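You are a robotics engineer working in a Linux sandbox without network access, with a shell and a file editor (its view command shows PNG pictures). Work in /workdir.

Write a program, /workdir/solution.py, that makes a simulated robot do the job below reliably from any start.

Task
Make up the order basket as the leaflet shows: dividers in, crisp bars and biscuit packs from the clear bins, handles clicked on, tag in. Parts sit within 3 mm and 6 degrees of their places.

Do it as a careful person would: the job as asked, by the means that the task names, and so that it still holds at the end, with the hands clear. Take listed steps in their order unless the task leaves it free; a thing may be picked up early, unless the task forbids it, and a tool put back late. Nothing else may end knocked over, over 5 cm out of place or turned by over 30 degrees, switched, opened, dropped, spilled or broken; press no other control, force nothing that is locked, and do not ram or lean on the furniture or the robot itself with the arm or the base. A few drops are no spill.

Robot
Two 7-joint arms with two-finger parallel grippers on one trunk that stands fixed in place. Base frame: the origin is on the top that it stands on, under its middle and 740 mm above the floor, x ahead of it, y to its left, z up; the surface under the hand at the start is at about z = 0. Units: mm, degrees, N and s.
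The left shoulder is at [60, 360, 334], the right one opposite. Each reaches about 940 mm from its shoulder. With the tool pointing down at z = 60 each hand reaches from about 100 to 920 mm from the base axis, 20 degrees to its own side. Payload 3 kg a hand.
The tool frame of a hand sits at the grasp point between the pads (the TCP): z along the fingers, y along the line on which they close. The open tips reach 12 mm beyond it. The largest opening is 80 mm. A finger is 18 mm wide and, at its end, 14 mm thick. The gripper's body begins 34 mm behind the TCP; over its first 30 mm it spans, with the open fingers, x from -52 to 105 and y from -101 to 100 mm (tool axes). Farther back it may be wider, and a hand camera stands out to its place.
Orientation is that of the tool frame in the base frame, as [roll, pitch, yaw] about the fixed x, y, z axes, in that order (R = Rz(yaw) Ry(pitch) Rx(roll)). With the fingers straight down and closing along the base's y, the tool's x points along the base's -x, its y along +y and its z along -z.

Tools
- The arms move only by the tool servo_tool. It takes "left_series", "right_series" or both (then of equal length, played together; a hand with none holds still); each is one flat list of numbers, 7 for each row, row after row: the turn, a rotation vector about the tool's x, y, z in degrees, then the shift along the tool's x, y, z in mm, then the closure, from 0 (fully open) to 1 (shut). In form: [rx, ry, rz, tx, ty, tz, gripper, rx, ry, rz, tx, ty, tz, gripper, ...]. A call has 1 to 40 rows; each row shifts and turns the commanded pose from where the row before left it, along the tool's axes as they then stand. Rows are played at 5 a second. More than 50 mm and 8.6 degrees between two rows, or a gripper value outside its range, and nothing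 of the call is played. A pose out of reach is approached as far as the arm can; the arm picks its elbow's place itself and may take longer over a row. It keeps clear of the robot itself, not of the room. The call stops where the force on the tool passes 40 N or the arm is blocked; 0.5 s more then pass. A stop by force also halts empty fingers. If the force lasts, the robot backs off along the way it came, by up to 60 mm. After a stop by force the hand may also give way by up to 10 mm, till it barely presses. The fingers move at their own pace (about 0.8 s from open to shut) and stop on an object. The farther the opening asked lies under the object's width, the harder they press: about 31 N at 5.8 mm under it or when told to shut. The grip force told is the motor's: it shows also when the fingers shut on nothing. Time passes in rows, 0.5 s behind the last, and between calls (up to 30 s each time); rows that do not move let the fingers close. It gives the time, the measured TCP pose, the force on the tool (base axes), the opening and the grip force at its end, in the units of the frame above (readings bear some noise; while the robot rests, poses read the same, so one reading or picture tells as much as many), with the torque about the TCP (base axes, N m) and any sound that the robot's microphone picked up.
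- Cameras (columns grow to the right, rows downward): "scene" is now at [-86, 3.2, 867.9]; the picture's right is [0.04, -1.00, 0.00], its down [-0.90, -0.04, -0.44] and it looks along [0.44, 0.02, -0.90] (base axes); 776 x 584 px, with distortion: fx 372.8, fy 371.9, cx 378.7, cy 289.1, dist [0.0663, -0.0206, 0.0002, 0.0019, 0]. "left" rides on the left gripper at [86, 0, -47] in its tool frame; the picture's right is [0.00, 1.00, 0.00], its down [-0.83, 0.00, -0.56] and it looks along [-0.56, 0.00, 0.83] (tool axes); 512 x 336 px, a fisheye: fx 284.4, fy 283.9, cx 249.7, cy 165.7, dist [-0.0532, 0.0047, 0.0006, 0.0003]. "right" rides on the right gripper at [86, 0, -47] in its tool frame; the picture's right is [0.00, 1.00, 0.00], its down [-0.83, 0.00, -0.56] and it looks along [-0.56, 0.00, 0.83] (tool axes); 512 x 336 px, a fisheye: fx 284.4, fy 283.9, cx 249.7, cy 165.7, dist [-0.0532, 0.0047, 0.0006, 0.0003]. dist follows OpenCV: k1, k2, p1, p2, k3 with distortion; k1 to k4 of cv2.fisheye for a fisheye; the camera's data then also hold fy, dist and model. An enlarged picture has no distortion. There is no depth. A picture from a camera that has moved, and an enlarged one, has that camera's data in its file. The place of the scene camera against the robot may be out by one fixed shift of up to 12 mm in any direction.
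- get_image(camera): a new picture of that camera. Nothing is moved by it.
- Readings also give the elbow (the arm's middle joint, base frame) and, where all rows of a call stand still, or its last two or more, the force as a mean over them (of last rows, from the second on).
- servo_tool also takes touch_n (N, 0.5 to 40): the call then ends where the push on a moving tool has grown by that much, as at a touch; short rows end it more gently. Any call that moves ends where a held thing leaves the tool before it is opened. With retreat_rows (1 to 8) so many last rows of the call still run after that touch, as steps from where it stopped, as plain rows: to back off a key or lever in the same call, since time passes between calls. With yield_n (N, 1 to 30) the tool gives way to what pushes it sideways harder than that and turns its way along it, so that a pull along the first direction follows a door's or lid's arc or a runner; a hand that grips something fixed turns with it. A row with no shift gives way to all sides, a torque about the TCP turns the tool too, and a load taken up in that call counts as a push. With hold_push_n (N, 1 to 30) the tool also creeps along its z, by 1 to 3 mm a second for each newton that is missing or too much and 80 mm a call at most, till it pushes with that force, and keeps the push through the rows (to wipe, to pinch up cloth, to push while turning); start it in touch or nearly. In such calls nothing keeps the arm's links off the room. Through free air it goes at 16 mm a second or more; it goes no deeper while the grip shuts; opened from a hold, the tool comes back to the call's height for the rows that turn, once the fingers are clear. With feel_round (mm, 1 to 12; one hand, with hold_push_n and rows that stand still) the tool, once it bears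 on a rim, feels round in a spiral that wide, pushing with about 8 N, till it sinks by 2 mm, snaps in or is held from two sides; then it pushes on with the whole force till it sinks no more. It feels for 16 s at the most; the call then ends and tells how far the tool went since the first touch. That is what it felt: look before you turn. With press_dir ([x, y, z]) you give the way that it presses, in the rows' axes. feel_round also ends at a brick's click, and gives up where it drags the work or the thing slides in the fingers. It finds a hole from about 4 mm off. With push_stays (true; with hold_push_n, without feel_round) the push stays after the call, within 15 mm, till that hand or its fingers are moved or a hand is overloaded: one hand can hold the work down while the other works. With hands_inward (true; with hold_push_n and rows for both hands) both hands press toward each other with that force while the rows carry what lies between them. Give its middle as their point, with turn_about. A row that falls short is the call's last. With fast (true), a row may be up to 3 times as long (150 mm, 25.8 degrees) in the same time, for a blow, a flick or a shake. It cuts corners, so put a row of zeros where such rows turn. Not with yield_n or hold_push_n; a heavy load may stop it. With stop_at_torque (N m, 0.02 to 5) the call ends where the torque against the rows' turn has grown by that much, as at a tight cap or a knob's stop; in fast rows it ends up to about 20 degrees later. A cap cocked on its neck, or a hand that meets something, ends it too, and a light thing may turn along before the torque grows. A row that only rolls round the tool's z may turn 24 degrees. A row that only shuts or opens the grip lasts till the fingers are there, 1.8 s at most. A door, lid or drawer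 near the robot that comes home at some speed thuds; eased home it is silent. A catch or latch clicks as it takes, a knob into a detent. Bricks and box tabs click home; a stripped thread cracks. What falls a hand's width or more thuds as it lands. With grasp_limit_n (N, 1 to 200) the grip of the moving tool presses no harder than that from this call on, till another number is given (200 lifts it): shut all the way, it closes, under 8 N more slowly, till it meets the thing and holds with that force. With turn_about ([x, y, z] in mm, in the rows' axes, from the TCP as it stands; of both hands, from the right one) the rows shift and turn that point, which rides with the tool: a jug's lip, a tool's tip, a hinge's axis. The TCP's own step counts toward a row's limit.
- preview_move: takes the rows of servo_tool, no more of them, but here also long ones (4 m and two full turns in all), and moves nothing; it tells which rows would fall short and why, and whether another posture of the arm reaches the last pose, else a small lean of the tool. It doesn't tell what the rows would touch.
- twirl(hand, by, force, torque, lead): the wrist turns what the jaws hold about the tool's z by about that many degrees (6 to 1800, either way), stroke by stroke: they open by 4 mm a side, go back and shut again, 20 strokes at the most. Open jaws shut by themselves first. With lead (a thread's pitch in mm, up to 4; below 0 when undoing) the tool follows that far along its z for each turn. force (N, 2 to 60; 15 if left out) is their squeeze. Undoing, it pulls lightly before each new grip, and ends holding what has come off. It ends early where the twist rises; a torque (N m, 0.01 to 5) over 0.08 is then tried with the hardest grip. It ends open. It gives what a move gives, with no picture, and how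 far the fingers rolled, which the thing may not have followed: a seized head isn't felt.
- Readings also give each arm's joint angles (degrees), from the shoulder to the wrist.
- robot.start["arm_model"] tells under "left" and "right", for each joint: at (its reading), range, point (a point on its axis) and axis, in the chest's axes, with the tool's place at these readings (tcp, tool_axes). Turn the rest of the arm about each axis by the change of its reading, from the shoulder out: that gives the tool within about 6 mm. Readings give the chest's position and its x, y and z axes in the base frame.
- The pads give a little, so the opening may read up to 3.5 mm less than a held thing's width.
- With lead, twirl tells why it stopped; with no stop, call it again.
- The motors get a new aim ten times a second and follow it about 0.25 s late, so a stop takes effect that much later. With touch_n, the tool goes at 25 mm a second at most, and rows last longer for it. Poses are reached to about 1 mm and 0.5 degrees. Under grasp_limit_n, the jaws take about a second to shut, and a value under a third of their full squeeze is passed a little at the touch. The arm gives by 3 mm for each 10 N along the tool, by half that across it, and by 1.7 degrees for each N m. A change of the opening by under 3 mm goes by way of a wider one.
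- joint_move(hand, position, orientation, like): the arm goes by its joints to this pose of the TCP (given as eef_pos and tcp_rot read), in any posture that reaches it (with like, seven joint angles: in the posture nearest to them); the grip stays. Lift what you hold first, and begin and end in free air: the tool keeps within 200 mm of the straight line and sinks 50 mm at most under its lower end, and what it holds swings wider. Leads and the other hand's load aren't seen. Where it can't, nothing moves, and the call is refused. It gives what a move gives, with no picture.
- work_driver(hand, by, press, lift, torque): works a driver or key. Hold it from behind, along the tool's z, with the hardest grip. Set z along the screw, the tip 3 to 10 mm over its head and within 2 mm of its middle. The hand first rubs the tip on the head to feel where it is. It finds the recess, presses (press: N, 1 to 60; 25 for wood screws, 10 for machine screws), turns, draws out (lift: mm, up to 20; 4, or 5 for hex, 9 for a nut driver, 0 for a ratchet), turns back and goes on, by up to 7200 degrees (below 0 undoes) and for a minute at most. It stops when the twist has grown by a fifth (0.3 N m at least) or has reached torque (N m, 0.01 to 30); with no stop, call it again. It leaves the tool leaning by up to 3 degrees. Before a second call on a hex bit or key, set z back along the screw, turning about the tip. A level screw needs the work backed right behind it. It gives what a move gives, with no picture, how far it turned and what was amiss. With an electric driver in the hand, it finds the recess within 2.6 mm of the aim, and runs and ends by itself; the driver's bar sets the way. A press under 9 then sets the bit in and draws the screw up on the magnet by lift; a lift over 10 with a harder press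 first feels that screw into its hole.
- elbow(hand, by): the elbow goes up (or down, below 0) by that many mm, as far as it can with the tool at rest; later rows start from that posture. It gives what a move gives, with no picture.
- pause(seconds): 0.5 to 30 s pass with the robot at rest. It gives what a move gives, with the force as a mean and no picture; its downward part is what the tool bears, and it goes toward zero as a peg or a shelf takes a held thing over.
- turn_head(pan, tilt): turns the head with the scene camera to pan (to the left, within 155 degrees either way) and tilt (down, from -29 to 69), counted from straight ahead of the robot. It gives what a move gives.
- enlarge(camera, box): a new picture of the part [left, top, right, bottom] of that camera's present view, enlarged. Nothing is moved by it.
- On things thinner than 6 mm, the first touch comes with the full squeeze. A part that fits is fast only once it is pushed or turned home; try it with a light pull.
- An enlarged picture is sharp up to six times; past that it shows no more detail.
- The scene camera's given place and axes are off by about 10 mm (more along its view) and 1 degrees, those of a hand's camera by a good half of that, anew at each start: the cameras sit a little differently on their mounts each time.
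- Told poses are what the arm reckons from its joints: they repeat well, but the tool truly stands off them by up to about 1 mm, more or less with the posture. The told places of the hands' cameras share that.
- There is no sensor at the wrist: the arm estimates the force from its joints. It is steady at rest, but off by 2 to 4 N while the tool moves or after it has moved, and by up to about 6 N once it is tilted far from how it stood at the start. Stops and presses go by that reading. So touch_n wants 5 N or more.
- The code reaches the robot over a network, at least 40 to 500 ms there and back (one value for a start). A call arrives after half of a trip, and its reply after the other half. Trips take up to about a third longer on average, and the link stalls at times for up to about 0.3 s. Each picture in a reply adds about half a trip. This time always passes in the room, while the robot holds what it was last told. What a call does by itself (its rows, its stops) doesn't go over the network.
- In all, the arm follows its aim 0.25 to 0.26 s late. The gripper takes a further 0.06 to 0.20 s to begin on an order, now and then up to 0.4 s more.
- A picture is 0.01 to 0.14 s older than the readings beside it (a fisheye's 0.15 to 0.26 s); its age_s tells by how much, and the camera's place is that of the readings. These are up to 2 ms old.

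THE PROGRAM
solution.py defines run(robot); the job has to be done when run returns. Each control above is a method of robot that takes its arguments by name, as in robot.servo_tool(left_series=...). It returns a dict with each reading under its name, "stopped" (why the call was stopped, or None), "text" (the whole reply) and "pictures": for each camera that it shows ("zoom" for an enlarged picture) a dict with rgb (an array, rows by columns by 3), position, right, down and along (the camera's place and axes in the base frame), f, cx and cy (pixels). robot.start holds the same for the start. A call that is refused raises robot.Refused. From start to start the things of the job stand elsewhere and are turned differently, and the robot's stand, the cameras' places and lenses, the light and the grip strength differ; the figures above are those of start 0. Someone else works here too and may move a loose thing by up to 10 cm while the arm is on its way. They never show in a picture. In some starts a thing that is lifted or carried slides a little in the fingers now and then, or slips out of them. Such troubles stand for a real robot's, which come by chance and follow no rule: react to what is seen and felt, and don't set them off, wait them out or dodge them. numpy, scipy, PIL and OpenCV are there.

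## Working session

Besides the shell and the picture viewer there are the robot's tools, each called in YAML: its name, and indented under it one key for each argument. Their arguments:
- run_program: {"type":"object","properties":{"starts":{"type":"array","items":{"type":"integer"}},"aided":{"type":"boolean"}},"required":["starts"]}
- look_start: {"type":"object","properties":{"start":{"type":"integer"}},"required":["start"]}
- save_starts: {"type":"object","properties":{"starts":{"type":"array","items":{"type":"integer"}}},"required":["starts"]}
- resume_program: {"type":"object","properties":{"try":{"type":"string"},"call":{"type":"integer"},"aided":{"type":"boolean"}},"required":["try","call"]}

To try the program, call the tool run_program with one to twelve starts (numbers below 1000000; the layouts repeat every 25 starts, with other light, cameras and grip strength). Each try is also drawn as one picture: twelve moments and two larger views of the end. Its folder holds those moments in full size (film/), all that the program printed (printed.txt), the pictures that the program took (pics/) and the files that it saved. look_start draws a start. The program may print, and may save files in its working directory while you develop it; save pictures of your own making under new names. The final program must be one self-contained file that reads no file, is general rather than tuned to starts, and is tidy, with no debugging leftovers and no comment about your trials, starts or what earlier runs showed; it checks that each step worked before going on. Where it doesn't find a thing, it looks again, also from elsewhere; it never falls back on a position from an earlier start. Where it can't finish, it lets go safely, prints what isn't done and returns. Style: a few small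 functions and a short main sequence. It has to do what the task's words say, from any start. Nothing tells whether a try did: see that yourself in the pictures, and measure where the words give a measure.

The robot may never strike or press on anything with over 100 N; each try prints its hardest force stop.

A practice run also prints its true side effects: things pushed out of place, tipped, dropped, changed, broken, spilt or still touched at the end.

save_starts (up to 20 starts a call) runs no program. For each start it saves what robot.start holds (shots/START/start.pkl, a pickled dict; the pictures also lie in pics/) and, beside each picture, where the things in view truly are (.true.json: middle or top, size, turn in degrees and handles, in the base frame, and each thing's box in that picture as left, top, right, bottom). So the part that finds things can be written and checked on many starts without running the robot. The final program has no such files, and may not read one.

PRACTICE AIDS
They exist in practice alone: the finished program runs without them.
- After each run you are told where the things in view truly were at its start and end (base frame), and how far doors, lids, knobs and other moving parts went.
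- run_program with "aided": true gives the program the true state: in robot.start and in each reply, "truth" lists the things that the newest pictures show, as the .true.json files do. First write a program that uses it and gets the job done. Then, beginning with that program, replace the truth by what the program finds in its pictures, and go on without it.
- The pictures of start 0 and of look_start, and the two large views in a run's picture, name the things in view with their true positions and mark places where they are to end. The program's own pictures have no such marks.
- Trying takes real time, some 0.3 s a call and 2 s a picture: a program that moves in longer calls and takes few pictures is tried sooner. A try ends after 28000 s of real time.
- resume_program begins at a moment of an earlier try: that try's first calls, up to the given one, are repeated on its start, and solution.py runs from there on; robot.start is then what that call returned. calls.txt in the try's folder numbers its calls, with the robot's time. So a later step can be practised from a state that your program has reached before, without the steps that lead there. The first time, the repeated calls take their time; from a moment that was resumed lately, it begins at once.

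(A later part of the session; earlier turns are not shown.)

```bash
cd /workdir && cat src/2_see.py
```

```text
# ------------------------------------------------------------------------------------- seeing

# Colours are (red over green, blue over green, lightness), in logarithms against the gripper's white.
# A paint has a cue, which is about 1 higher on it than around it, and its least and greatest colour.
PAINTS = {name: np.array(rows, np.float32) for name, rows in {
    "white": [(-4, 7, 7), (-0.08, -0.08, -0.4), (0.08, 0.12, 9)],
    "dark": [(0, 0, -7), (-9, -9, -9), (9, 9, 9)],
    "black": [(0, 0, -4), (-0.1, -0.1, -9), (0.1, 0.1, -0.55)],
    "slate": [(-5, 5, -3), (-0.13, -0.02, -1.1), (0.04, 0.15, -0.1)],
    "yellow": [(-2, -4, 0), (-0.02, -1.2, -0.6), (0.16, -0.3, 9)],
    "red": [(3, 1, 0), (0.5, -0.25, -9), (9, 0.1, 9)],
    "orange": [(3, -3, 0), (0.15, -1.2, -9), (0.5, -0.25, 9)],
    "teal": [(-4, 2, -1), (-9, -0.25, -9), (0.02, 0.1, 0.05)],
    "pink": [(4, 5, 0), (0.15, 0.06, -9), (0.6, 0.4, 9)],
    "bluish": [(-9, 10, 1), (-0.14, 0.01, -0.6), (0.03, 0.18, 9)],
    "wood": [(4, -4, -1), (0.07, -0.38, -0.9), (0.26, -0.11, 0.2)],
    "clear": [(-9, 9, 0), (-0.07, -0.09, -0.6), (0.06, 0.09, 9)],
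    "cream": [(0, -9, 3), (-0.08, -0.13, -0.5), (0.15, 0.1, 9)],
}.items()}
CAMERA = frame(86, 0, -47, pitch=-34.2) @ frame(yaw=90)      # in the tool's frame; z along the view
CELL = 4


def level(length, width, z, x=0.0, y=0.0):
    """The corners of a level rectangle."""
    return np.array(list(product((x - length / 2, x + length / 2), (y - width / 2, y + width / 2), (z - 0.1, z))))


def plate(length, bottom, top):
    return np.vstack([level(length, 4, bottom), level(length, 4, top)])


def pillow(length, top_length, width, height, bevel):
    """A sealed wrapper: a body that runs out into flat ends."""
    return np.vstack([level(length, width, height / 2), level(top_length, width - 2 * bevel, height),
                      level(top_length, width, height - bevel), level(top_length, width, bevel)])


def bow():
    """The handle: a round tube on two square feet."""
    rings = [(side * (63 + (18 + 5 * np.cos(a)) * np.cos(t)), 5 * np.sin(a), 67 + (18 + 5 * np.cos(a)) * np.sin(t))
             for side, t, a in product((-1, 1), np.linspace(0, np.pi / 2, 7), np.linspace(-np.pi / 2, np.pi / 2, 5))]
    return np.vstack([rings, level(170, 8, 0.1), level(172, 4, 12), level(162, 10, 12)])


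def figure(x, up, length, width, slant):
    """A drawing on the leaflet."""
    return carry(frame(roll=90 - LEAFLET_LEAN) @ frame(x, up, yaw=slant), level(length, width, 0))


# What each kind looks like: convex bodies and their paints.
LABEL = [(level(27.5, 41, 30), "cream"), (level(11, 34, 30, x=4.3), "dark")]
LOOKS = {
    "basket": [(level(372, 176, RIM), "white"), (level(342, 144, RIM), "dark"),
               (level(73.2, 11.2, SOCKET_TOP, y=81), "white"), (level(66.6, 4.6, 76, y=81), "dark")]
    + [(level(8.6, 8.6, 75.5, *at), "dark") for at in SOCKETS],
    "leaflet": [(figure(0, 148.5, 420, 297, 0), "white"), (figure(152, 62, 91, 43, 0), "dark"),
                (figure(48, 68, 78, 39, -16), "dark"), (figure(50, 195, 57, 40, -13), "orange")]
    + [(figure(x, up, 78, 38, -15), "dark") for x, up in ((-151, 188), (-50, 188), (150, 188), (-152, 44))],
    "posts": [(np.vstack([level(122, 56, 0.1), level(122, 56, 8)]), "wood")],
    "board": [(np.vstack([level(240, 44, 0.1), level(240, 44, 20)]), "wood")],
    **{name: [(np.vstack([level(length - cut, width - 8 + cut, z) for cut in (0, 8) for z in (0.1, BIN_WALL)]), "clear")]
       for name, (length, width) in BINS.items()},
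    "handle": [(bow(), "red")],
    "bar": [(pillow(125, 84, 29.2, 28, 4.5), "orange"), (level(60, 20.7, 26.8), "teal")],
    "peach": [(pillow(70, 29, 46, 30, 2), "pink")] + LABEL,
    "milk": [(pillow(70, 29, 46, 30, 2), "bluish")] + LABEL,
    "tag": [(plate(66, 0, 52), "yellow")],
    "divider": [(plate(142, 0, 56), "slate"), (plate(40, 56, 76), "slate")],
    "pads": [(np.array(list(product((-9, 9), (side * 41, side * 49), (-4.5, 10.2)))), "black") for side in (-1, 1)],
}


@lru_cache(None)
def edges(kind):
    """Points along the bodies' edges, as (n, 7, 3): place, step to the next, both faces' normals, paint."""
    found = []
    for corners, paint in LOOKS[kind]:
        hull = ConvexHull(corners)
        for face, corner in product(range(len(hull.simplices)), range(3)):
            other = hull.neighbors[face, corner]
            normals = hull.equations[[face, other], :3]
            a, b = corners[np.delete(hull.simplices[face], corner)]
            if face < other and normals[0] @ normals[1] < 0.9999 and norm(b - a) > 0.5:
                count = int(np.clip(norm(b - a) / 4, 2, 40))
                found += [(a + (b - a) * (i + 0.5) / count, (b - a) / count, *normals, *PAINTS[paint])
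                          for i in range(count)]
    x, y, z = np.array(found)[:, 0].T
    covered = {"pads": abs(y) < 44, "handle": (abs(x) < 76) & (z < 20), "divider": (abs(x) < 19.9) & (abs(z - 56) < 0.2),
               "basket": (z < 70) & ((abs(abs(x) - 56) < 14) | (abs(x) < 56) & (y > 0))}
    return np.array(found)[~covered.get(kind, z < -1)]


def contour(kind, eye):
    """The edge points on the outline as seen from the eye: places, steps, outward directions, paints."""
    places, steps, first, second = edges(kind).swapaxes(0, 1)[:4]
    sight = places - eye
    outward = np.cross(sight, steps)
    outward *= (np.sign((outward * (first + second)).sum(1)) / (norm(outward, axis=1) + 1e-9))[:, None]
    on = (first * sight).sum(1) * (second * sight).sum(1) < 0
    return places[on], steps[on], outward[on], edges(kind)[on, 4:]


def likeness(colours, paints):
    """1 for colours within the paints' range, falling to 0 outside it."""
    beyond = np.maximum(paints[..., 1, :] - colours, colours - paints[..., 2, :]) * np.float32([12, 12, 5])
    return np.clip(1 - np.maximum(np.maximum(beyond[..., 0], beyond[..., 1]), beyond[..., 2]), 0, 1)


def hidden(eye, points, blocks):
    """Which points lie behind a block."""
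    blocks = np.array(blocks)
    into, half = blocks[:, :12].reshape(-1, 3, 4), blocks[:, 12:15, None] + blocks[:, 15:, None]
    origin = (into @ [*eye, 1])[..., None]
    sight = into[..., :3] @ (points - eye).T + 1e-9
    a, b = (-half - origin) / sight, (half - origin) / sight
    enters, leaves = np.minimum(a, b).max(1), np.maximum(a, b).min(1)
    return ((enters < leaves) & (enters > 0) & (enters < 1 - 6 / norm(points - eye, axis=1))).any(0)


class View:
    """A hand camera's picture, with the poses of the camera and the tool."""

    def __init__(self, picture, fix, tool, opening):
        self.lens, self.told = picture, tool @ CAMERA
        self.told[:3, :3] = Rotation.from_matrix(np.c_[picture["right"], picture["down"], picture["along"]]).as_matrix()
        self.tool = self.told @ inv(CAMERA)
        self.hand = [block(tool @ frame(z=-60), (21, 105, 26))] + [
            block(tool @ frame(0, side * (opening / 2 + out), z), half, 1.5)
            for side in (-1, 1) for out, z, half in ((8, 0, (10, 7, 12)), (20, -22, (11, 14, 16)))]
        self.correct(fix)
        rgb = cv2.GaussianBlur(picture["rgb"].astype(np.float32), (0, 0), 0.7)
        gripper = rgb[-len(rgb) // 5:].reshape(-1, 3)
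        white = np.median(gripper[gripper.min(1) >= np.percentile(gripper.min(1), 70)], axis=0)
        self.image = np.log(rgb / (white + 1) + 0.2) @ np.float32([[1, 0, 1 / 3], [-1, -1, 1 / 3], [0, 1, 1 / 3]])

    def correct(self, fix):
        """Sets the camera's pose: the told one, moved by the fix."""
        self.pose = self.told @ fix
        self.corner = np.array([-200, self.pose[1, 3] - 640])

    def pixels(self, pose, points):
        """Where the points of a frame at this pose in the camera's frame show in the picture."""
        x, y, z = carry(pose, points).T
        lens, out = self.lens, np.hypot(x, y) + 1e-9
        angle = np.minimum(np.arctan2(out, z), 1.5)
        scale = angle * np.polyval([*lens["dist"][::-1], 1], angle ** 2) / out
        return np.c_[lens["cx"] + lens["f"] * x * scale, lens["cy"] + lens["fy"] * y * scale]

    def colours(self, pixels):
        return cv2.remap(self.image, pixels.astype(np.float32), None, cv2.INTER_LINEAR, borderValue=(np.nan,) * 3)

    def plan(self, z):
        """The picture laid on the level plane at this height, in cells along x and y from the corner."""
        knots = self.corner + (np.indices((68, 80)).reshape(2, -1).T * 4 + 1.5) * CELL
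        pixels = self.pixels(inv(self.pose) @ frame(z=z), np.pad(knots, ((0, 0), (0, 1))))
        return self.colours(cv2.resize(pixels.reshape(68, 80, 2), None, fx=4, fy=4))


@dataclass
class Sighting:
    pose: np.ndarray
    shown: float        # the share of the outline that is in view
    support: float      # the share of that on which the picture has a fitting edge
    firmness: float     # the same for its sides or for its ends, whichever is less
    matches: tuple
    label: float = 1.0  # for a pack, how well its label fits


def match(view, kind, pose, reach, blocks):
    """Looks for the picture's edges within reach (mm) of the outline of a thing at this pose."""
    seen = inv(view.pose) @ pose
    places, steps, outward, paints = contour(kind, inv(seen)[:3, 3])
    at = view.pixels(seen, places)
    along, out = view.pixels(seen, places + steps) - at, view.pixels(seen, places + outward) - at
    weights = np.minimum(norm(along, axis=1) / 3, 1)
    along /= norm(along, axis=1, keepdims=True) + 1e-9
    normals = along[:, ::-1] * [1, -1]
    normals *= np.sign((normals * out).sum(1, keepdims=True))
    reaches = np.clip(reach * norm(out, axis=1, keepdims=True), 1.3, 30)
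    span = int(reaches.max() + 1)
    lines = at[:, None] + np.arange(-span - 2, span + 3)[:, None] * normals[:, None]
    colours = sum(view.colours(lines + shift * along[:, None]) for shift in (-1, 0, 1)) / 3
    contrast = ((colours[:, :-2] - colours[:, 2:]) * paints[:, :1]).sum(2)
    before, here, after = contrast[:, :-2], contrast[:, 1:-1], contrast[:, 2:]
    peaks = (here >= before) & (here > after) & (here > 0.12)
    offsets = np.arange(-span, span + 1) + (after - before) / np.where(peaks, 4 * here - 2 * (before + after), np.inf)
    strength = np.tanh(here * 2) * likeness(colours[:, :-4], paints[:, None])
    merit = np.where(peaks & (np.abs(offsets) < reaches), strength * np.exp(-0.5 * (offsets / reaches) ** 2), 0)
    shown = np.isfinite(here[:, span])
    if kind != "pads":
        shown &= ~hidden(view.pose[:3, 3], carry(pose, places), blocks + view.hand)
    found = np.flatnonzero(shown & (merit.max(1) > 0))
    best = found, merit.argmax(1)[found]
    matches = (places[found], normals[found], at[found] + offsets[best][:, None] * normals[found],
               weights[found] * strength[best])
    fitting, ends = np.minimum(strength[best] * 2, 1), np.abs(steps[:, 0]) < norm(steps, axis=1) / 2
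    support, *parts = [(some[found] @ fitting) / (some[shown].sum() + 1)
                       for some in (weights, weights * ends, weights * ~ends)]
    return Sighting(pose, weights[shown].sum() / weights.sum(), support, min(parts), matches)


def misses(view, seen, matches):
    places, normals, pixels, _ = matches
    return ((view.pixels(seen, places) - pixels) * normals).sum(1)


def adjust(misses_at, weights, change, doubt, scale):
    """The change that best removes the misses, but for those far over the scale; doubt is how large it may be."""
    stiffness = np.diag(1 / np.square(doubt))
    for _ in range(3):
        now = misses_at(change)
        slopes = np.array([misses_at(change + step) - now for step in np.eye(len(change)) / 100]) * 100
        pulls = slopes * weights / (1 + (now / scale) ** 2)
        change = change - np.linalg.solve(pulls @ slopes.T + stiffness, pulls @ now + stiffness @ change)
    return change


def align(view, kind, pose, doubt, blocks, reaches=(7, 4, 2.5, 1.5)):
    """Fits a thing's outline to the picture. doubt is for x, y, z, yaw, pitch and roll in its own frame."""
    change, seen = np.zeros(6), inv(view.pose) @ pose
    for reach in reaches:
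        matches = match(view, kind, pose @ frame(*change), reach, blocks).matches
        change = adjust(lambda c: misses(view, seen @ frame(*c), matches), matches[3], change, doubt,
                        0.4 + reach / 4)
    return match(view, kind, pose @ frame(*change), 1.5, blocks)


@lru_cache(None)
def pattern(kind):
    """Pairs of points just inside and just outside a thing's outline, with their paints."""
    lean = LEAFLET_LEAN if kind == "leaflet" else 0 if KINDS[kind].stands else 90
    places, steps, outward, paints = contour(kind, (frame(roll=-lean) @ [300, -1e6, 400, 1])[:3])
    marks = np.cumsum(norm(steps, axis=1) * ((places[:, 2] > 14) | (kind in BYSTANDERS)))
    pick = np.searchsorted(marks, np.linspace(1, marks[-1] - 1, int(np.clip(marks[-1] / 14, 20, 70))))
    margin = (8 if kind in ("basket", "leaflet") else 4.5) * outward[pick]
    return places[pick] - margin, places[pick] + margin, paints[pick]


def suspects(view, kind):
    """The poses on the table at which the picture is most like a thing of this kind."""
    (inner, outer, paints), z = pattern(kind), KINDS[kind].rests_at
    step = min(np.degrees(1.4 * norm(outer[0] - inner[0]) / 2 / norm(inner[:, :2], axis=1).max()), 12)
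    yaws = np.arange(*{"leaflet": (-120, -60), "milk": (-180, 180), "pack bin": (-90, 0)}.get(kind, (-180, 0)), step)
    border, maps = 72, {}

    def shifted(point, paint):
        key = round((point[2] + z) / 6) * 6, paint.tobytes()
        if key not in maps:
            plan = view.plan(key[0])
            layers = np.float32([plan @ paint[0], likeness(plan, paint)])
            maps[key] = np.pad(layers, ((0, 0), (border, border), (border, border)), constant_values=np.nan)
        row, column = np.round(point[:2] / CELL).astype(int) + border
        return maps[key][:, row:row - 2 * border, column:column - 2 * border]

    scores = np.zeros((len(yaws), *view.plan(0).shape[:2]), np.float32)
    for score, yaw in zip(scores, yaws):
        for a, b, paint in zip(carry(frame(yaw=yaw), inner), carry(frame(yaw=yaw), outer), paints):
            (cue, like), around = shifted(a, paint), shifted(b, paint)[0]
            score += cv2.patchNaNs(np.clip(cue - around, -1, 1) * like, 0)
    best = scores.max(0) / len(paints)
    tops = np.argwhere((best == maximum_filter(best, 7)) & (best > 0.2))
    tops = sorted(tops, key=lambda top: -best[tuple(top)])[:KINDS[kind].count + 3]
    return [frame(*view.corner + top * CELL, z, yaws[scores[:, top[0], top[1]].argmax()]) for top in tops]


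RESTING = (10, 10, 1.5, 5, 0.3, 0.3)
STANDING = (10, 10, 1, 5, 0.15, 0.15)
ROUGHLY = (10, 10, 10, 5, 1, 1)
GRIPPED = (4, 0.6, 2, 1, 2, 0.6)


def label_fit(view, pose):
    """A pack's label is less blue than its wrapper, and dark where the lettering is: how well this holds."""
    x, y = np.mgrid[-27:28:1.5, -17:18:2].reshape(2, -1)
    top = np.c_[x, y, np.interp(np.abs(x), (14.5, 35), (30, 15))]
    _, blue, light = view.colours(view.pixels(inv(view.pose) @ pose, top)[None])[0].T
    shown, label, lettering = np.isfinite(light), np.abs(x) < 13.75, np.abs(x - 4.3) < 5.5
    if shown.mean() < 0.8:
        return 0.0
    return -(np.corrcoef(blue[shown], label[shown])[0, 1]
             + np.corrcoef(light[shown & label], lettering[shown & label])[0, 1]) / 2


def sight(view, thing, blocks, doubt=RESTING, **options):
    """Aligns a thing with the picture; a pack's label may lie either way round."""
    sightings = []
    for flip in (0, 180) if thing.kind in PACKS else (0,):
        seen = align(view, thing.kind, thing.pose @ frame(yaw=flip), doubt, blocks + thing.cover(), **options)
        seen.label = label_fit(view, seen.pose) if thing.kind in PACKS else 1
        seen.pose = seen.pose @ frame(yaw=flip)
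        sightings.append(seen)
    return max(sightings, key=lambda seen: seen.support + seen.label)


def sight_near(view, thing, blocks, doubt, moves):
    """The best sighting of a thing that may have made one of these moves, or None."""
    sightings = [sight(view, Thing(thing.kind, thing.pose @ move), blocks, doubt) for move in [frame(), *moves]]
    best = max(sightings, key=lambda seen: seen.support + seen.firmness + 2 * seen.label)
    return best if best.support > 0.4 and best.firmness > 0.3 and best.label > 0.45 and best.shown > 0.7 else None


def upright(pose, z):
    return frame(*pose[:2, 3], z, heading(pose))


def weigh(views, thing, blocks):
    """The thing as the views have it, with their votes for or against it."""
    votes, best = 0.0, (0, thing.pose)
    for view in views:
        if match(view, thing.kind, thing.pose, 1, blocks + thing.cover()).shown > 0.3:
            seen = sight(view, thing, blocks)
            weight = seen.shown ** 2 * min(1, 450 / gap(view.pose, thing.pose)) ** 2
            support = seen.support if gap(seen.pose, thing.pose) < 15 else 0
            votes += weight * (max(support, 0.35) - 0.55)
            best = max(best, (weight * (support - 0.55), seen.pose), key=lambda entry: entry[0])
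    return Thing(thing.kind, upright(best[1], KINDS[thing.kind].rests_at), votes)


def find(views, kind, blocks, doubt=RESTING):
    """The things of a kind that the views show, the surest first; none of them lies in a block."""
    sightings = [sight(view, Thing(kind, pose @ frame(yaw=flip)), blocks, doubt, reaches=(10, 6, 3.5, 2))
                 for view in views for pose in suspects(view, kind) for flip in (0, 180)[:1 + (kind == "basket")]]
    poses = []
    for seen in sorted(sightings, key=lambda seen: -seen.support * seen.shown ** 0.5):
        known = any(gap(seen.pose, pose) < 10 and norm(turn_between(seen.pose, pose)) < 10 for pose in poses)
        if seen.support > 0.55 and seen.shown > 0.35 and not known:
            poses.append(seen.pose)
    found = []
    for thing in sorted((weigh(views, Thing(kind, pose), blocks) for pose in poses), key=lambda thing: -thing.votes):
        if thing.votes > 0.04 and not thing.overlaps(blocks + [b for other in found for b in other.blocks()]):
            found.append(thing)
    return found


def calibrate(views, basket):
    """How a camera truly sits against its told place, by the basket and the open pads; None if they do not tell."""
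    def misses_at(change):
        fix, placed = frame(*change[:6]), basket @ frame(*change[6:8], 0, change[8])
        return np.concatenate([misses(view, inv(view.told @ fix) @ (view.tool if kind == "pads" else placed), matches)
                               for view, kind, matches in marks])

    change, marks = np.zeros(9), []
    for kind, reaches in (("basket", (20, 14, 9, 6, 4, 2.5, 1.5)), ("pads", (7, 4, 2.5, 1.5))):
        for view in views:
            view.correct(frame(*change[:6]))
            seen = align(view, kind, view.tool if kind == "pads" else basket, ROUGHLY, [], reaches)
            marks += [(view, kind, seen.matches)] * bool(seen.support > 0.62 and seen.shown > 0.5)
        if len(marks) < 3:
            return None
        for scale in (30, 3, 0.7):
            change = adjust(misses_at, np.concatenate([matches[3] for *_, matches in marks]), change,
                            (8, 8, 8, 1, 1, 1, 30, 30, 10), scale)
    return frame(*change[:6]) if np.median(np.abs(misses_at(change))) < 0.6 else None
```

```bash
cd /workdir && cat src/6_job.py
```

```text
# ------------------------------------------------------------------------------- what is known

SEARCH = ((0, 0), (0, 0), (2.2, 0), (-2.2, 0), (0, 2), (0, -2), (4.2, 0), (-4.2, 0))
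LENGTHWISE = [frame(x) for x in (9, -9, 18, -18)]
PARTS = ("handle", "bar", "peach", "milk", "tag", "divider")


class Table:
    """The things that have been seen, and which of them are in their places."""

    def __init__(self):
        self.basket, self.leaflet = None, None
        self.loose, self.placed, self.bystanders = [], {}, []

    def things(self):
        return [thing for thing in (self.basket, self.leaflet, *self.loose, *self.placed.values()) if thing]

    def covers(self, without=None):
        """What may hide a thing from a camera."""
        return FIXED + [b for thing in self.things() if thing is not without and thing.kind not in BINS
                        for b in thing.blocks()]

    def obstacles(self, without=None):
        """The things and the walls; the wall ahead is right behind the leaflet."""
        ahead = carry(self.leaflet.pose, np.array([[-210, 195, 0], [210, 195, 0]]))[:, 0].max() if self.leaflet else 700
        walls = [block(frame(ahead + 500), (500, 3000, 3000)), block(frame(0, 1520), (3000, 500, 3000))]
        return walls + [b for thing in self.things() + self.bystanders if thing is not without for b in thing.blocks()]

    def place(self, step, outward=0.4):
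        """A part's place; an outer bar keeps a little farther from the rib beside its lane."""
        kind, place = ORDER[step]
        outer = kind == "bar" and abs(place[0, 3]) > 40
        return self.basket.pose @ frame(outward * np.sign(place[0, 3]) * outer) @ place

    def landing(self, step):
        return self.place(step, outward=2)

    def set_basket(self, pose):
        for thing in self.placed.values():
            thing.pose = pose @ inv(self.basket.pose) @ thing.pose
        self.basket = Thing("basket", pose)

    def follow_basket(self, view, load=()):
        """Corrects the basket's pose by a view, and tells whether that showed it."""
        covers = FIXED + list(load) + [b for thing in self.placed.values() for b in thing.blocks()]
        seen = sight(view, self.basket, covers, STANDING)
        for found in find([view], "basket", FIXED) if seen.support < 0.7 else ():
            found.pose = nearer_way_round(found.pose, self.basket.pose)
            seen = max(seen, sight(view, found, covers, STANDING), key=lambda seen: seen.support)
        if seen.support >= 0.6 and seen.shown > 0.2:
            self.set_basket(upright(seen.pose @ frame(z=RIM), 0))
            return True

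    def update(self, views, search=False):
        """Corrects the loose parts by the views; with search, or where one is gone, looks for more."""
        for thing in list(self.loose):
            now = weigh(views, thing, self.covers(thing))
            if now.votes > 0.04:
                thing.pose, thing.votes = now.pose, thing.votes + now.votes
            elif now.votes < -0.06:
                self.loose.remove(thing)
                search = True
        for kind in PARTS if search else ():
            found = find(views, kind, self.covers())
            self.loose += [thing for thing in found if gap(thing.pose, self.basket.pose) < 850]
        for kind in BINS if search else ():
            taken = [thing for thing in self.things() if thing.kind in ("basket", "leaflet", *BINS)]
            found = [] if self.candidates(kind) else find(views, kind, self.covers())
            self.loose += [thing for thing in found if all(gap(thing.pose, other.pose) > 150 for other in taken)][:1]
        for kind in BYSTANDERS:
            found = [] if any(thing.kind == kind for thing in self.bystanders) else find(views, kind, FIXED)
            self.bystanders += [thing for thing in found if gap(thing.pose, self.basket.pose) > 520][:1]

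    def candidates(self, kind):
        """The surest loose parts of a kind, as many as are still needed."""
        needed = KINDS[kind].count - sum(thing.kind == kind for thing in self.placed.values())
        return sorted((thing for thing in self.loose if thing.kind == kind), key=lambda thing: -thing.votes)[:needed]

    def error(self, step):
        """How far a placed part is from its place, and how far it is turned from it."""
        pose, place = self.placed[step].pose, self.place(step)
        return gap(pose, place), norm(turn_between(pose, place))

    def is_off(self, step, slack):
        shift, turn = self.error(step)
        return not KINDS[ORDER[step][0]].stands and (shift > 1.6 + slack or turn > 3.2 + 2 * slack)

    def measure(self, view, step, search=False):
        """Corrects a placed part's pose by a view, and tells whether that showed it well."""
        thing = self.placed[step]
        covers = self.covers(thing)
        if KINDS[thing.kind].stands:
            seen = sight(view, thing, covers, (2, 2, 2, 2, 1, 1))
            return seen.support > 0.55 and seen.shown > 0.3
        moves = [*LENGTHWISE, frame(0, 7), frame(0, -7), frame(yaw=15), frame(yaw=-15)]
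        for other in find([view], thing.kind, covers) if search else ():
            moves += [inv(thing.pose) @ upright(other.pose, FLOOR)] * bool(gap(other.pose, self.place(step)) < 60)
        seen = sight_near(view, thing, covers, (8, 8, 0.5, 8, 0.3, 0.3), moves)
        if seen:
            thing.pose = nearer_way_round(seen.pose, self.place(step))
        return bool(seen)


# ------------------------------------------------------------------------------------ the job

class Job:
    def __init__(self, robot):
        self.arms = [Arm(robot, "right"), Arm(robot, "left")]
        self.workers, self.arm = list(self.arms), None
        self.table = Table()
        self.way, self.shunned, self.failed_arms = None, [], []
        self.done = set()

    def use(self, arm):
        """Parks the other arm, and gives what this one has to keep clear of."""
        other, self.arm = next(other for other in self.arms if other is not arm), arm
        blocks = self.table.obstacles() + ([] if self.table.leaflet else [floor_at(270)])
        other.park(blocks + arm.blocks())
        return blocks + other.blocks()

    def costs_of(self, arms):
        return {arm: 0.7 * (arm is not self.arm) + self.failed_arms.count(arm) + (arm not in self.workers)
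                for arm in arms}

    # -- looking round

    def get_ready(self):
        """Brings the hands up and away from the wall, finds the basket and measures the cameras on it."""
        for arm in self.arms:
            up = raised(arm.pose, max(350 - arm.pose[2, 3], 0))
            arm.go(up, frame(min(550 - up[0, 3], 0)) @ up)
        views = {arm: self.sweep(arm) for arm in self.arms[::-1]}
        found = find(sum(views.values(), []), "basket", FIXED, ROUGHLY) or find(self.comb(), "basket", FIXED, ROUGHLY)
        if not found:
            raise Trouble("the basket is not to be seen")
        self.table.basket = found[0]
        for arm in self.arms:
            views[arm] += self.measure_camera(arm)
            for view in views[arm]:
                view.correct(arm.camera_fix)
        if not self.workers:
            raise Trouble("no camera could be measured")
        self.take_stock([view for arm in self.workers for view in views[arm]])

    def sweep(self, arm):
        views, blocks = [], self.use(arm)
        for posture in LOOKOUTS if arm.side == "right" else LOOKOUTS[:-1]:
            arm.travel(posture, blocks)
            views.append(arm.look())
        return views

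    def comb(self, turn=0):
        """Closer views of the whole table."""
        views, middle = [], self.table.basket.pose[1, 3] if self.table.basket else -200
        for y, x in product(middle + np.arange(-520, 530, 260), (100, 350, 580)):
            arm = min(self.workers, key=lambda arm: abs(arm.linkage.points[0, 1] - y))
            views.append(self.view_of(arm, (x, y, 0), turn, 440))
        return [view for view in views if view]

    def view_of(self, arm, point, turn, distance):
        try:
            return arm.look_at(np.array(point), turn, distance, self.use(arm))
        except Trouble:
            return None

    def measure_camera(self, arm):
        """Calibrates an arm's camera on the basket; an arm that gets no good views of it does no work."""
        views, basket = [], self.table.basket.pose
        for turn, along in ((0, -100), (-90, 0), (0, 100), (90, 0), (45, 0), (-45, 0)):
            point = (basket @ frame(along, 0, RIM))[:3, 3]
            if norm(basket[:2, 3] - arm.linkage.points[0, :2]) < 700:
                views += filter(None, [self.view_of(arm, point, turn, 360)])
            fix = calibrate(views, basket) if len(views) >= 4 else None
            if fix is not None:
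                arm.camera_fix = fix
                return views
        self.workers.remove(arm)
        return []

    def take_stock(self, views):
        table = self.table
        for basket in find(views, "basket", FIXED)[:1]:
            table.set_basket(basket.pose)
        table.leaflet = next(iter(find(views, "leaflet", FIXED + table.basket.blocks())), table.leaflet)
        table.update(views, search=True)

    # -- fetching

    def hover(self, arm, way, without=None):
        """Brings an arm to the beginning of a way, and gives that pose."""
        self.way, blocks = way, self.use(arm)
        found = way.hover(arm, self.table.obstacles(without))
        if not found:
            raise Trouble("the arm finds no posture")
        arm.travel(found[0], blocks, found[2])
        return found[2]

    def plan(self, step, things, obstacles):
        return plan_carry(self.costs_of(self.workers), things, self.table.landing(step), obstacles, self.shunned)

    def choose(self, step, attempt):
        """Plans how to fetch a part for this step; where none is known or in reach, looks round again."""
        table, kind = self.table, ORDER[step][0]
        things = table.candidates(kind)
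        plan = things and self.plan(step, things, table.obstacles)
        for thing in [] if KINDS[kind].stands else [plan.grasp[0]] if plan else things:
            if self.make_room(step, thing, plan.cost + thing.tries if plan else np.inf):
                plan = self.plan(step, things, table.obstacles)
                break
        if not plan:
            self.take_stock(self.comb((0, 60, -60)[attempt % 3]))
            raise Trouble("no %s was found within reach" % kind)
        return plan

    def make_room(self, step, thing, cost):
        """Draws a bar or pack to where it can be fetched for clearly less than this cost; tells whether it did."""
        blocks, awkward = self.table.obstacles(thing), cost > 11 or thing.tries
        for freer in freer_places(thing, blocks, -1.5 if awkward else 0.5)[:5 if awkward else 1]:
            easier = self.plan(step, [freer], lambda _: blocks)
            if easier and easier.cost + 2 < cost and self.way_to_draw(thing, freer.pose):
                self.draw(thing, freer.pose)
                return True

    def confirm(self, thing, view):
        """Corrects what is known by a view; if that does not show this loose part, looks for it there."""
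        votes = thing.votes
        self.table.update([view])
        if thing not in self.table.loose or thing.votes == votes:
            self.table.loose = [other for other in self.table.loose if other is not thing]
            self.table.update([view], search=True)
            raise Trouble("the %s is not where it was" % thing.kind)

    def look_before_pick(self, arm, thing):
        """Upright parts are looked at from the side, since their ends do not show from straight above."""
        above = arm.aim
        if KINDS[thing.kind].stands:
            arm.go(min((above @ frame(y=side) for side in (90, -90)), key=lambda pose: pose[0, 3]))
        view = arm.look()
        if KINDS[thing.kind].stands:
            arm.go(above)
        self.confirm(thing, view)

    def reach_round(self, arm, way, width):
        """Lowers the open fingers round a part; where one of them is stopped, a little aside."""
        low, clear = way.low, way.clear
        for aside in (frame(), frame(y=3.5), frame(y=-3.5)):
            arm.go(clear @ aside, speed=40)
            if arm.move(low @ aside, speed=25, touch_n=7):
                return
            if arm.pose[2, 3] < low[2, 3] + 10:
                arm.grip(width + 2)
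                arm.move(low @ aside, speed=15, touch_n=7)
                return
            arm.go(clear @ aside, speed=40)
        raise Trouble("something is in the way of the fingers")

    def pick(self, plan):
        arm, (thing, hold, flip, skew, roll) = plan.arm, plan.grasp
        thing.tries += 1
        arm.grip(plan.way.opening)
        above, posture = self.hover(arm, plan.way, thing), arm.joints
        self.look_before_pick(arm, thing)
        way = way_to_pick(*plan.grasp, self.table.obstacles(thing))
        if not way:
            raise Trouble("there is no room for the hand")
        arm.go(way.clear)
        self.reach_round(arm, way, hold.width)
        arm.grip(0, grasp_limit_n=200 if KINDS[thing.kind].stands else 12)
        slack = abs(roll) / 4
        if not max(hold.width - 4, 1.5) < arm.opening < hold.width + 2.5 + slack:
            arm.grip(way.opening)
            raise Trouble("the fingers missed the %s" % thing.kind)
        self.table.loose.remove(thing)
        askew = np.clip((arm.opening - hold.width + 0.3) / (slack + 0.01), 0, 1)
        arm.held, arm.hold, arm.way_back, arm.failed_puts = thing, hold, (way, above, posture), 0
        deeper = way.low[2, 3] - arm.pose[2, 3]
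        arm.in_hand = inv(raised(frame(yaw=flip) @ hold.tool(roll=askew * roll), -deeper))
        arm.go(raised(arm.aim, 35), speed=60)
        arm.go(above)

    def put_back(self, arm):
        """Sets the held part down where it was taken from."""
        way, above, posture = arm.way_back
        self.shunned.append(way.low)
        arm.travel(posture, self.use(arm), above)
        arm.go(way.clear, speed=80)
        arm.move(raised(way.low, -2), speed=12, touch_n=9)
        self.table.loose.append(arm.held)
        self.let_go(arm, way, above)

    def let_go(self, arm, way, above):
        arm.held = None
        arm.grip(way.opening)
        arm.go(raised(arm.aim, way.clear[2, 3] - way.low[2, 3]), speed=60)
        arm.go(above)

    # -- putting in

    def line_up(self, arm, step, attitude):
        """The way to put the held part, by a fresh look at it and at the basket."""
        view, kind = arm.look(), arm.held.kind
        held, slides = Thing(kind, view.tool @ arm.in_hand), [*LENGTHWISE, frame(z=-6)]
        seen = kind in PACKS and sight_near(view, held, [], GRIPPED, slides) or sight(view, held, [], GRIPPED)
        if seen.support > 0.6 and not KINDS[kind].stands:
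            arm.in_hand = inv(view.tool) @ seen.pose
        before = self.table.place(step)
        self.table.follow_basket(view, Thing(kind, arm.aim @ arm.in_hand).blocks())
        if gap(before, self.table.place(step)) > 15:
            raise Trouble("the basket has been moved")
        ways = [(way.cost - 2 * (other == attitude), way) for way, other in self.ways_in(arm, step)
                if way and norm(np.subtract(other, attitude)) < 13]
        if not ways:
            raise Trouble("there is no room for the hand")
        return min(ways, key=lambda entry: entry[0])[1]

    def ways_in(self, arm, step):
        """The way to put the held part, for each attitude; the tag keeps its face to the front."""
        kind, landing, blocks = arm.held.kind, self.table.landing(step), self.table.obstacles()
        return [(way_to_put(kind, inv(arm.in_hand), arm.hold.width, landing, attitude, blocks), attitude)
                for attitude in attitudes(kind)[:1 if kind == "tag" else None]]

    def put(self, arm, step):
        kind, table = arm.held.kind, self.table
        arm.failed_puts += 1
        found = best_way({arm: 0}, self.ways_in(arm, step), table.obstacles(), self.shunned)
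        if not found:
            raise Trouble("the hand finds no way to the place")
        _, way, attitude = found
        above = self.hover(arm, way)
        way = self.line_up(arm, step, attitude)
        arm.go(way.clear)
        for along, across in SEARCH if KINDS[kind].stands else SEARCH[:1]:
            way = self.line_up(arm, step, attitude) if KINDS[kind].stands else way
            if self.lower(arm, way.low, along, across):
                table.placed[step] = Thing(kind, table.place(step))
                return self.let_go(arm, way, above)
            arm.go(raised(arm.pose, way.clear[2, 3] - arm.pose[2, 3]), way.clear, speed=40)
        raise Trouble("the %s does not go in" % kind)

    def lower(self, arm, low, along, across):
        """Lowers the held part to its place, a little aside of it; False if it stops on the way."""
        kind = arm.held.kind
        end = np.sign(arm.in_hand[0, 0]) * KINDS[kind].solids[0][1][0]

        def tool(out, height, tilt=0.0):
            """The tool's pose for the part's lower corner on the camera's side."""
            corner = frame(end + np.sign(end) * out, across, height, pitch=np.sign(end) * tilt)
            return low @ arm.in_hand @ corner @ frame(-end) @ inv(arm.in_hand)

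        def height():
            return arm.pose[2, 3] - low[2, 3]

        if not KINDS[kind].stands:
            if not arm.move(low, speed=25, touch_n=7):
                arm.move(raised(arm.pose, 2))
            return height() < 12
        if kind == "divider":
            depth = RIM - FLOOR
            arm.go(tool(-6, depth + 3, 6), speed=50)
            if arm.move(tool(2.5, depth - 5.5, 6), tool(2.5, depth - 8), speed=12, touch_n=7):
                arm.move(tool(2, -6), speed=20, touch_n=8)
            return height() < 15
        depth, clicks = SOCKET_TOP - RIM, arm.clicks
        if arm.move(tool(along, depth + 4), speed=25, touch_n=7):
            arm.move(tool(along, -4), speed=8, touch_n=7)
        if kind == "tag":
            if 2 < height() < depth - 2:
                arm.move(raised(arm.aim, -height() - 4), speed=8, touch_n=14)
            if height() > depth / 2:
                arm.play([np.zeros(6)] * 3, hold_push_n=12, feel_round=5)
            return height() < depth / 3
        for force in (16, 28) if height() < depth - 4 else ():
            arm.move(raised(arm.aim, -12), speed=10, touch_n=force)
            if arm.clicks > clicks:
                return True
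        return arm.clicks > clicks or height() < depth / 2

    # -- checking

    def views_of(self, point, turns):
        arm = self.arm if self.arm in self.workers else self.workers[0]
        return filter(None, (self.view_of(arm, point, turn, 310) for turn in turns))

    def locate(self, step):
        """Measures a placed part, from where the hand is or from other sides. One that lies elsewhere is loose again."""
        table, kind, views = self.table, ORDER[step][0], []
        at_once = [self.arm.look()] if self.arm in self.workers else []
        other_sides = self.views_of(table.place(step)[:3, 3], (0, 90, -90, 45, -45))
        for view in filter(table.follow_basket, chain(at_once, other_sides)):
            views.append(view)
            if table.measure(view, step, search=len(views) > 1):
                return
        unseen, needed = table.placed.pop(step), len(table.candidates(kind))
        table.update(views, search=True)
        table.loose = [thing for thing in table.loose if thing.kind != kind or gap(thing.pose, unseen.pose) > 40]
        if len(table.candidates(kind)) <= needed:
            table.placed[step] = unseen
        raise Trouble("the %s is not in its place" % kind)

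    def way_to_draw(self, thing, place):
        """The best way with the hand upright or leaning back; failing that, leaning to any side."""
        blocks, arms = self.table.obstacles(thing), self.costs_of(self.arms)
        for leans in (product((0, 10, 20, 30), (0,)), product((-10, 0, 10, 20), (0, 10, -10))):
            found = best_way(arms, ways_to_draw(thing, place, blocks, leans), blocks, self.shunned)
            if found:
                return found

    def draw(self, thing, place):
        """Draws a bar or pack to a place, with the shut fingertips on its top; gives the pose it began at.

        A bar that is met too high rides on a rib: rubbed lengthwise, it sinks into its lane.
        """
        found = self.way_to_draw(thing, place)
        if not found:
            raise Trouble("the hand finds no way to the %s" % thing.kind)
        arm, way, tool = found
        arm.grip(0, grasp_limit_n=200)
        above = self.hover(arm, way, thing)
        if thing in self.table.loose and arm in self.workers:
            self.confirm(thing, arm.look())
        low = thing.pose @ tool
        arm.go(raised(low, 36))
        arm.move(raised(low, -6), speed=15, touch_n=6)
        pressed = raised(arm.pose, -1.5)
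        if thing.kind == "bar" and 6 < arm.pose[2, 3] - low[2, 3] < 18:
            stroke = [frame(*place[:2, 0] * along, -deeper) @ pressed for along, deeper in ((8, 1), (-8, 2))]
        else:
            lag = (place - thing.pose)[:2, 3] * 0.8 / max(gap(place, thing.pose), 2)
            stroke = [frame(*lag, pressed[2, 3] - (place @ tool)[2, 3]) @ place @ tool]
        arm.move(pressed, *stroke, speed=10, touch_n=18)
        thing.pose = place
        arm.move(raised(arm.pose, 25), speed=50)
        arm.move(above)
        return way.low

    def settle(self, step):
        """Checks a part, and draws a bar or pack that lies askew to its place."""
        before, drawn_at = np.inf, None
        for attempt in range(5):
            self.locate(step)
            if not self.table.is_off(step, 0.6 + attempt / 6):
                return
            error = np.dot(self.table.error(step), (1, 0.5))
            if error > 0.6 * before:
                self.shunned.append(drawn_at)
            before, drawn_at = error, self.draw(self.table.placed[step], self.table.place(step))
        raise Trouble("the %s stays askew" % ORDER[step][0])

    def inspect(self, steps):
        """Measures bars or packs that lie together from two sides, and gives those that are off."""
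        table, offsets = self.table, {step: [] for step in steps}
        middle = np.mean([table.place(step)[:3, 3] for step in steps], axis=0)
        for view in self.views_of(middle + [0, 0, 30], (90, -90, 0, 45, -45)):
            for step in steps if table.follow_basket(view) else ():
                if table.measure(view, step):
                    offset = inv(table.place(step)) @ table.placed[step].pose
                    offsets[step].append([*offset[:2, 3], 0, heading(offset)])
            if all(len(seen) > 2 or len(seen) == 2 and norm(np.subtract(*seen)[:2]) < 2 for seen in offsets.values()):
                break
        for step in filter(offsets.get, steps):
            table.placed[step].pose = table.place(step) @ frame(*np.median(offsets[step], axis=0))
        return offsets

    # -- steps and troubles

    def recover(self, trouble, step):
        """Brings the working hand up; it keeps what it still holds."""
        print("Step %d: %s" % (step + 1, trouble))
        arm = self.arm
        self.failed_arms.append(arm)
        self.shunned += [self.way.low] if self.way else []
        self.way = None
        if arm.held and arm.opening < max(arm.hold.width - 6, 1.5):
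            if norm((arm.pose - self.table.place(step))[:2, 3]) < 70:
                self.table.placed[step] = Thing(arm.held.kind, self.table.place(step))
            else:
                self.table.loose.append(arm.held)
            arm.held = None
        arm.move(raised(arm.pose, max(TRAVEL_HEIGHT + 80 * bool(arm.held) + 25 - arm.pose[2, 3], 1)), speed=100)

    def complete(self, step):
        """Does a step, with fresh tries after troubles; tells whether its part is in the basket."""
        self.failed_arms, unsettled = [], 0
        for attempt in range(12):
            try:
                if self.arm.held and self.arm.failed_puts >= 2:
                    self.put_back(self.arm)
                if step not in self.table.placed:
                    if not self.arm.held:
                        self.pick(self.choose(step, attempt))
                    self.put(self.arm, step)
                self.settle(step)
                self.done.add(step)
                break
            except Trouble as trouble:
                self.recover(trouble, step)
                unsettled += step in self.table.placed
                if unsettled >= 3:
                    break
        return step in self.table.placed

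    def refine(self, steps):
        """Draws those of these bars or packs that a closer inspection finds off their places."""
        for attempt in range(4):
            seen = [step for step, offsets in self.inspect(steps).items() if offsets]
            off = [step for step in seen if self.table.is_off(step, attempt / 5)]
            self.done = (self.done | {*seen}) - {step for step in off if self.table.is_off(step, 1.4)}
            if not off or attempt == 3:
                return
            for step in off:
                try:
                    self.draw(self.table.placed[step], self.table.place(step))
                except Trouble as trouble:
                    self.recover(trouble, step)

    def make_up(self):
        for kind, steps in groupby(range(len(ORDER)), key=lambda step: ORDER[step][0]):
            steps = list(steps)
            if not all(self.complete(step) for step in steps):
                return
            if not KINDS[kind].stands:
                self.refine(steps)

    def leave(self):
        """Sets down what is still held and takes the hands away."""
        if self.arm.held:
            self.put_back(self.arm)
        self.arm.park(self.use(self.arm))


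def run(robot):
    job = Job(robot)
    try:
        job.get_ready()
        job.make_up()
        job.leave()
    except Trouble as trouble:
        print("Stopped:", trouble)
    left = [kind for step, (kind, _) in enumerate(ORDER) if step not in job.done]
    print("Not done: " + ", ".join(left) if left else "The basket is made up.")
```

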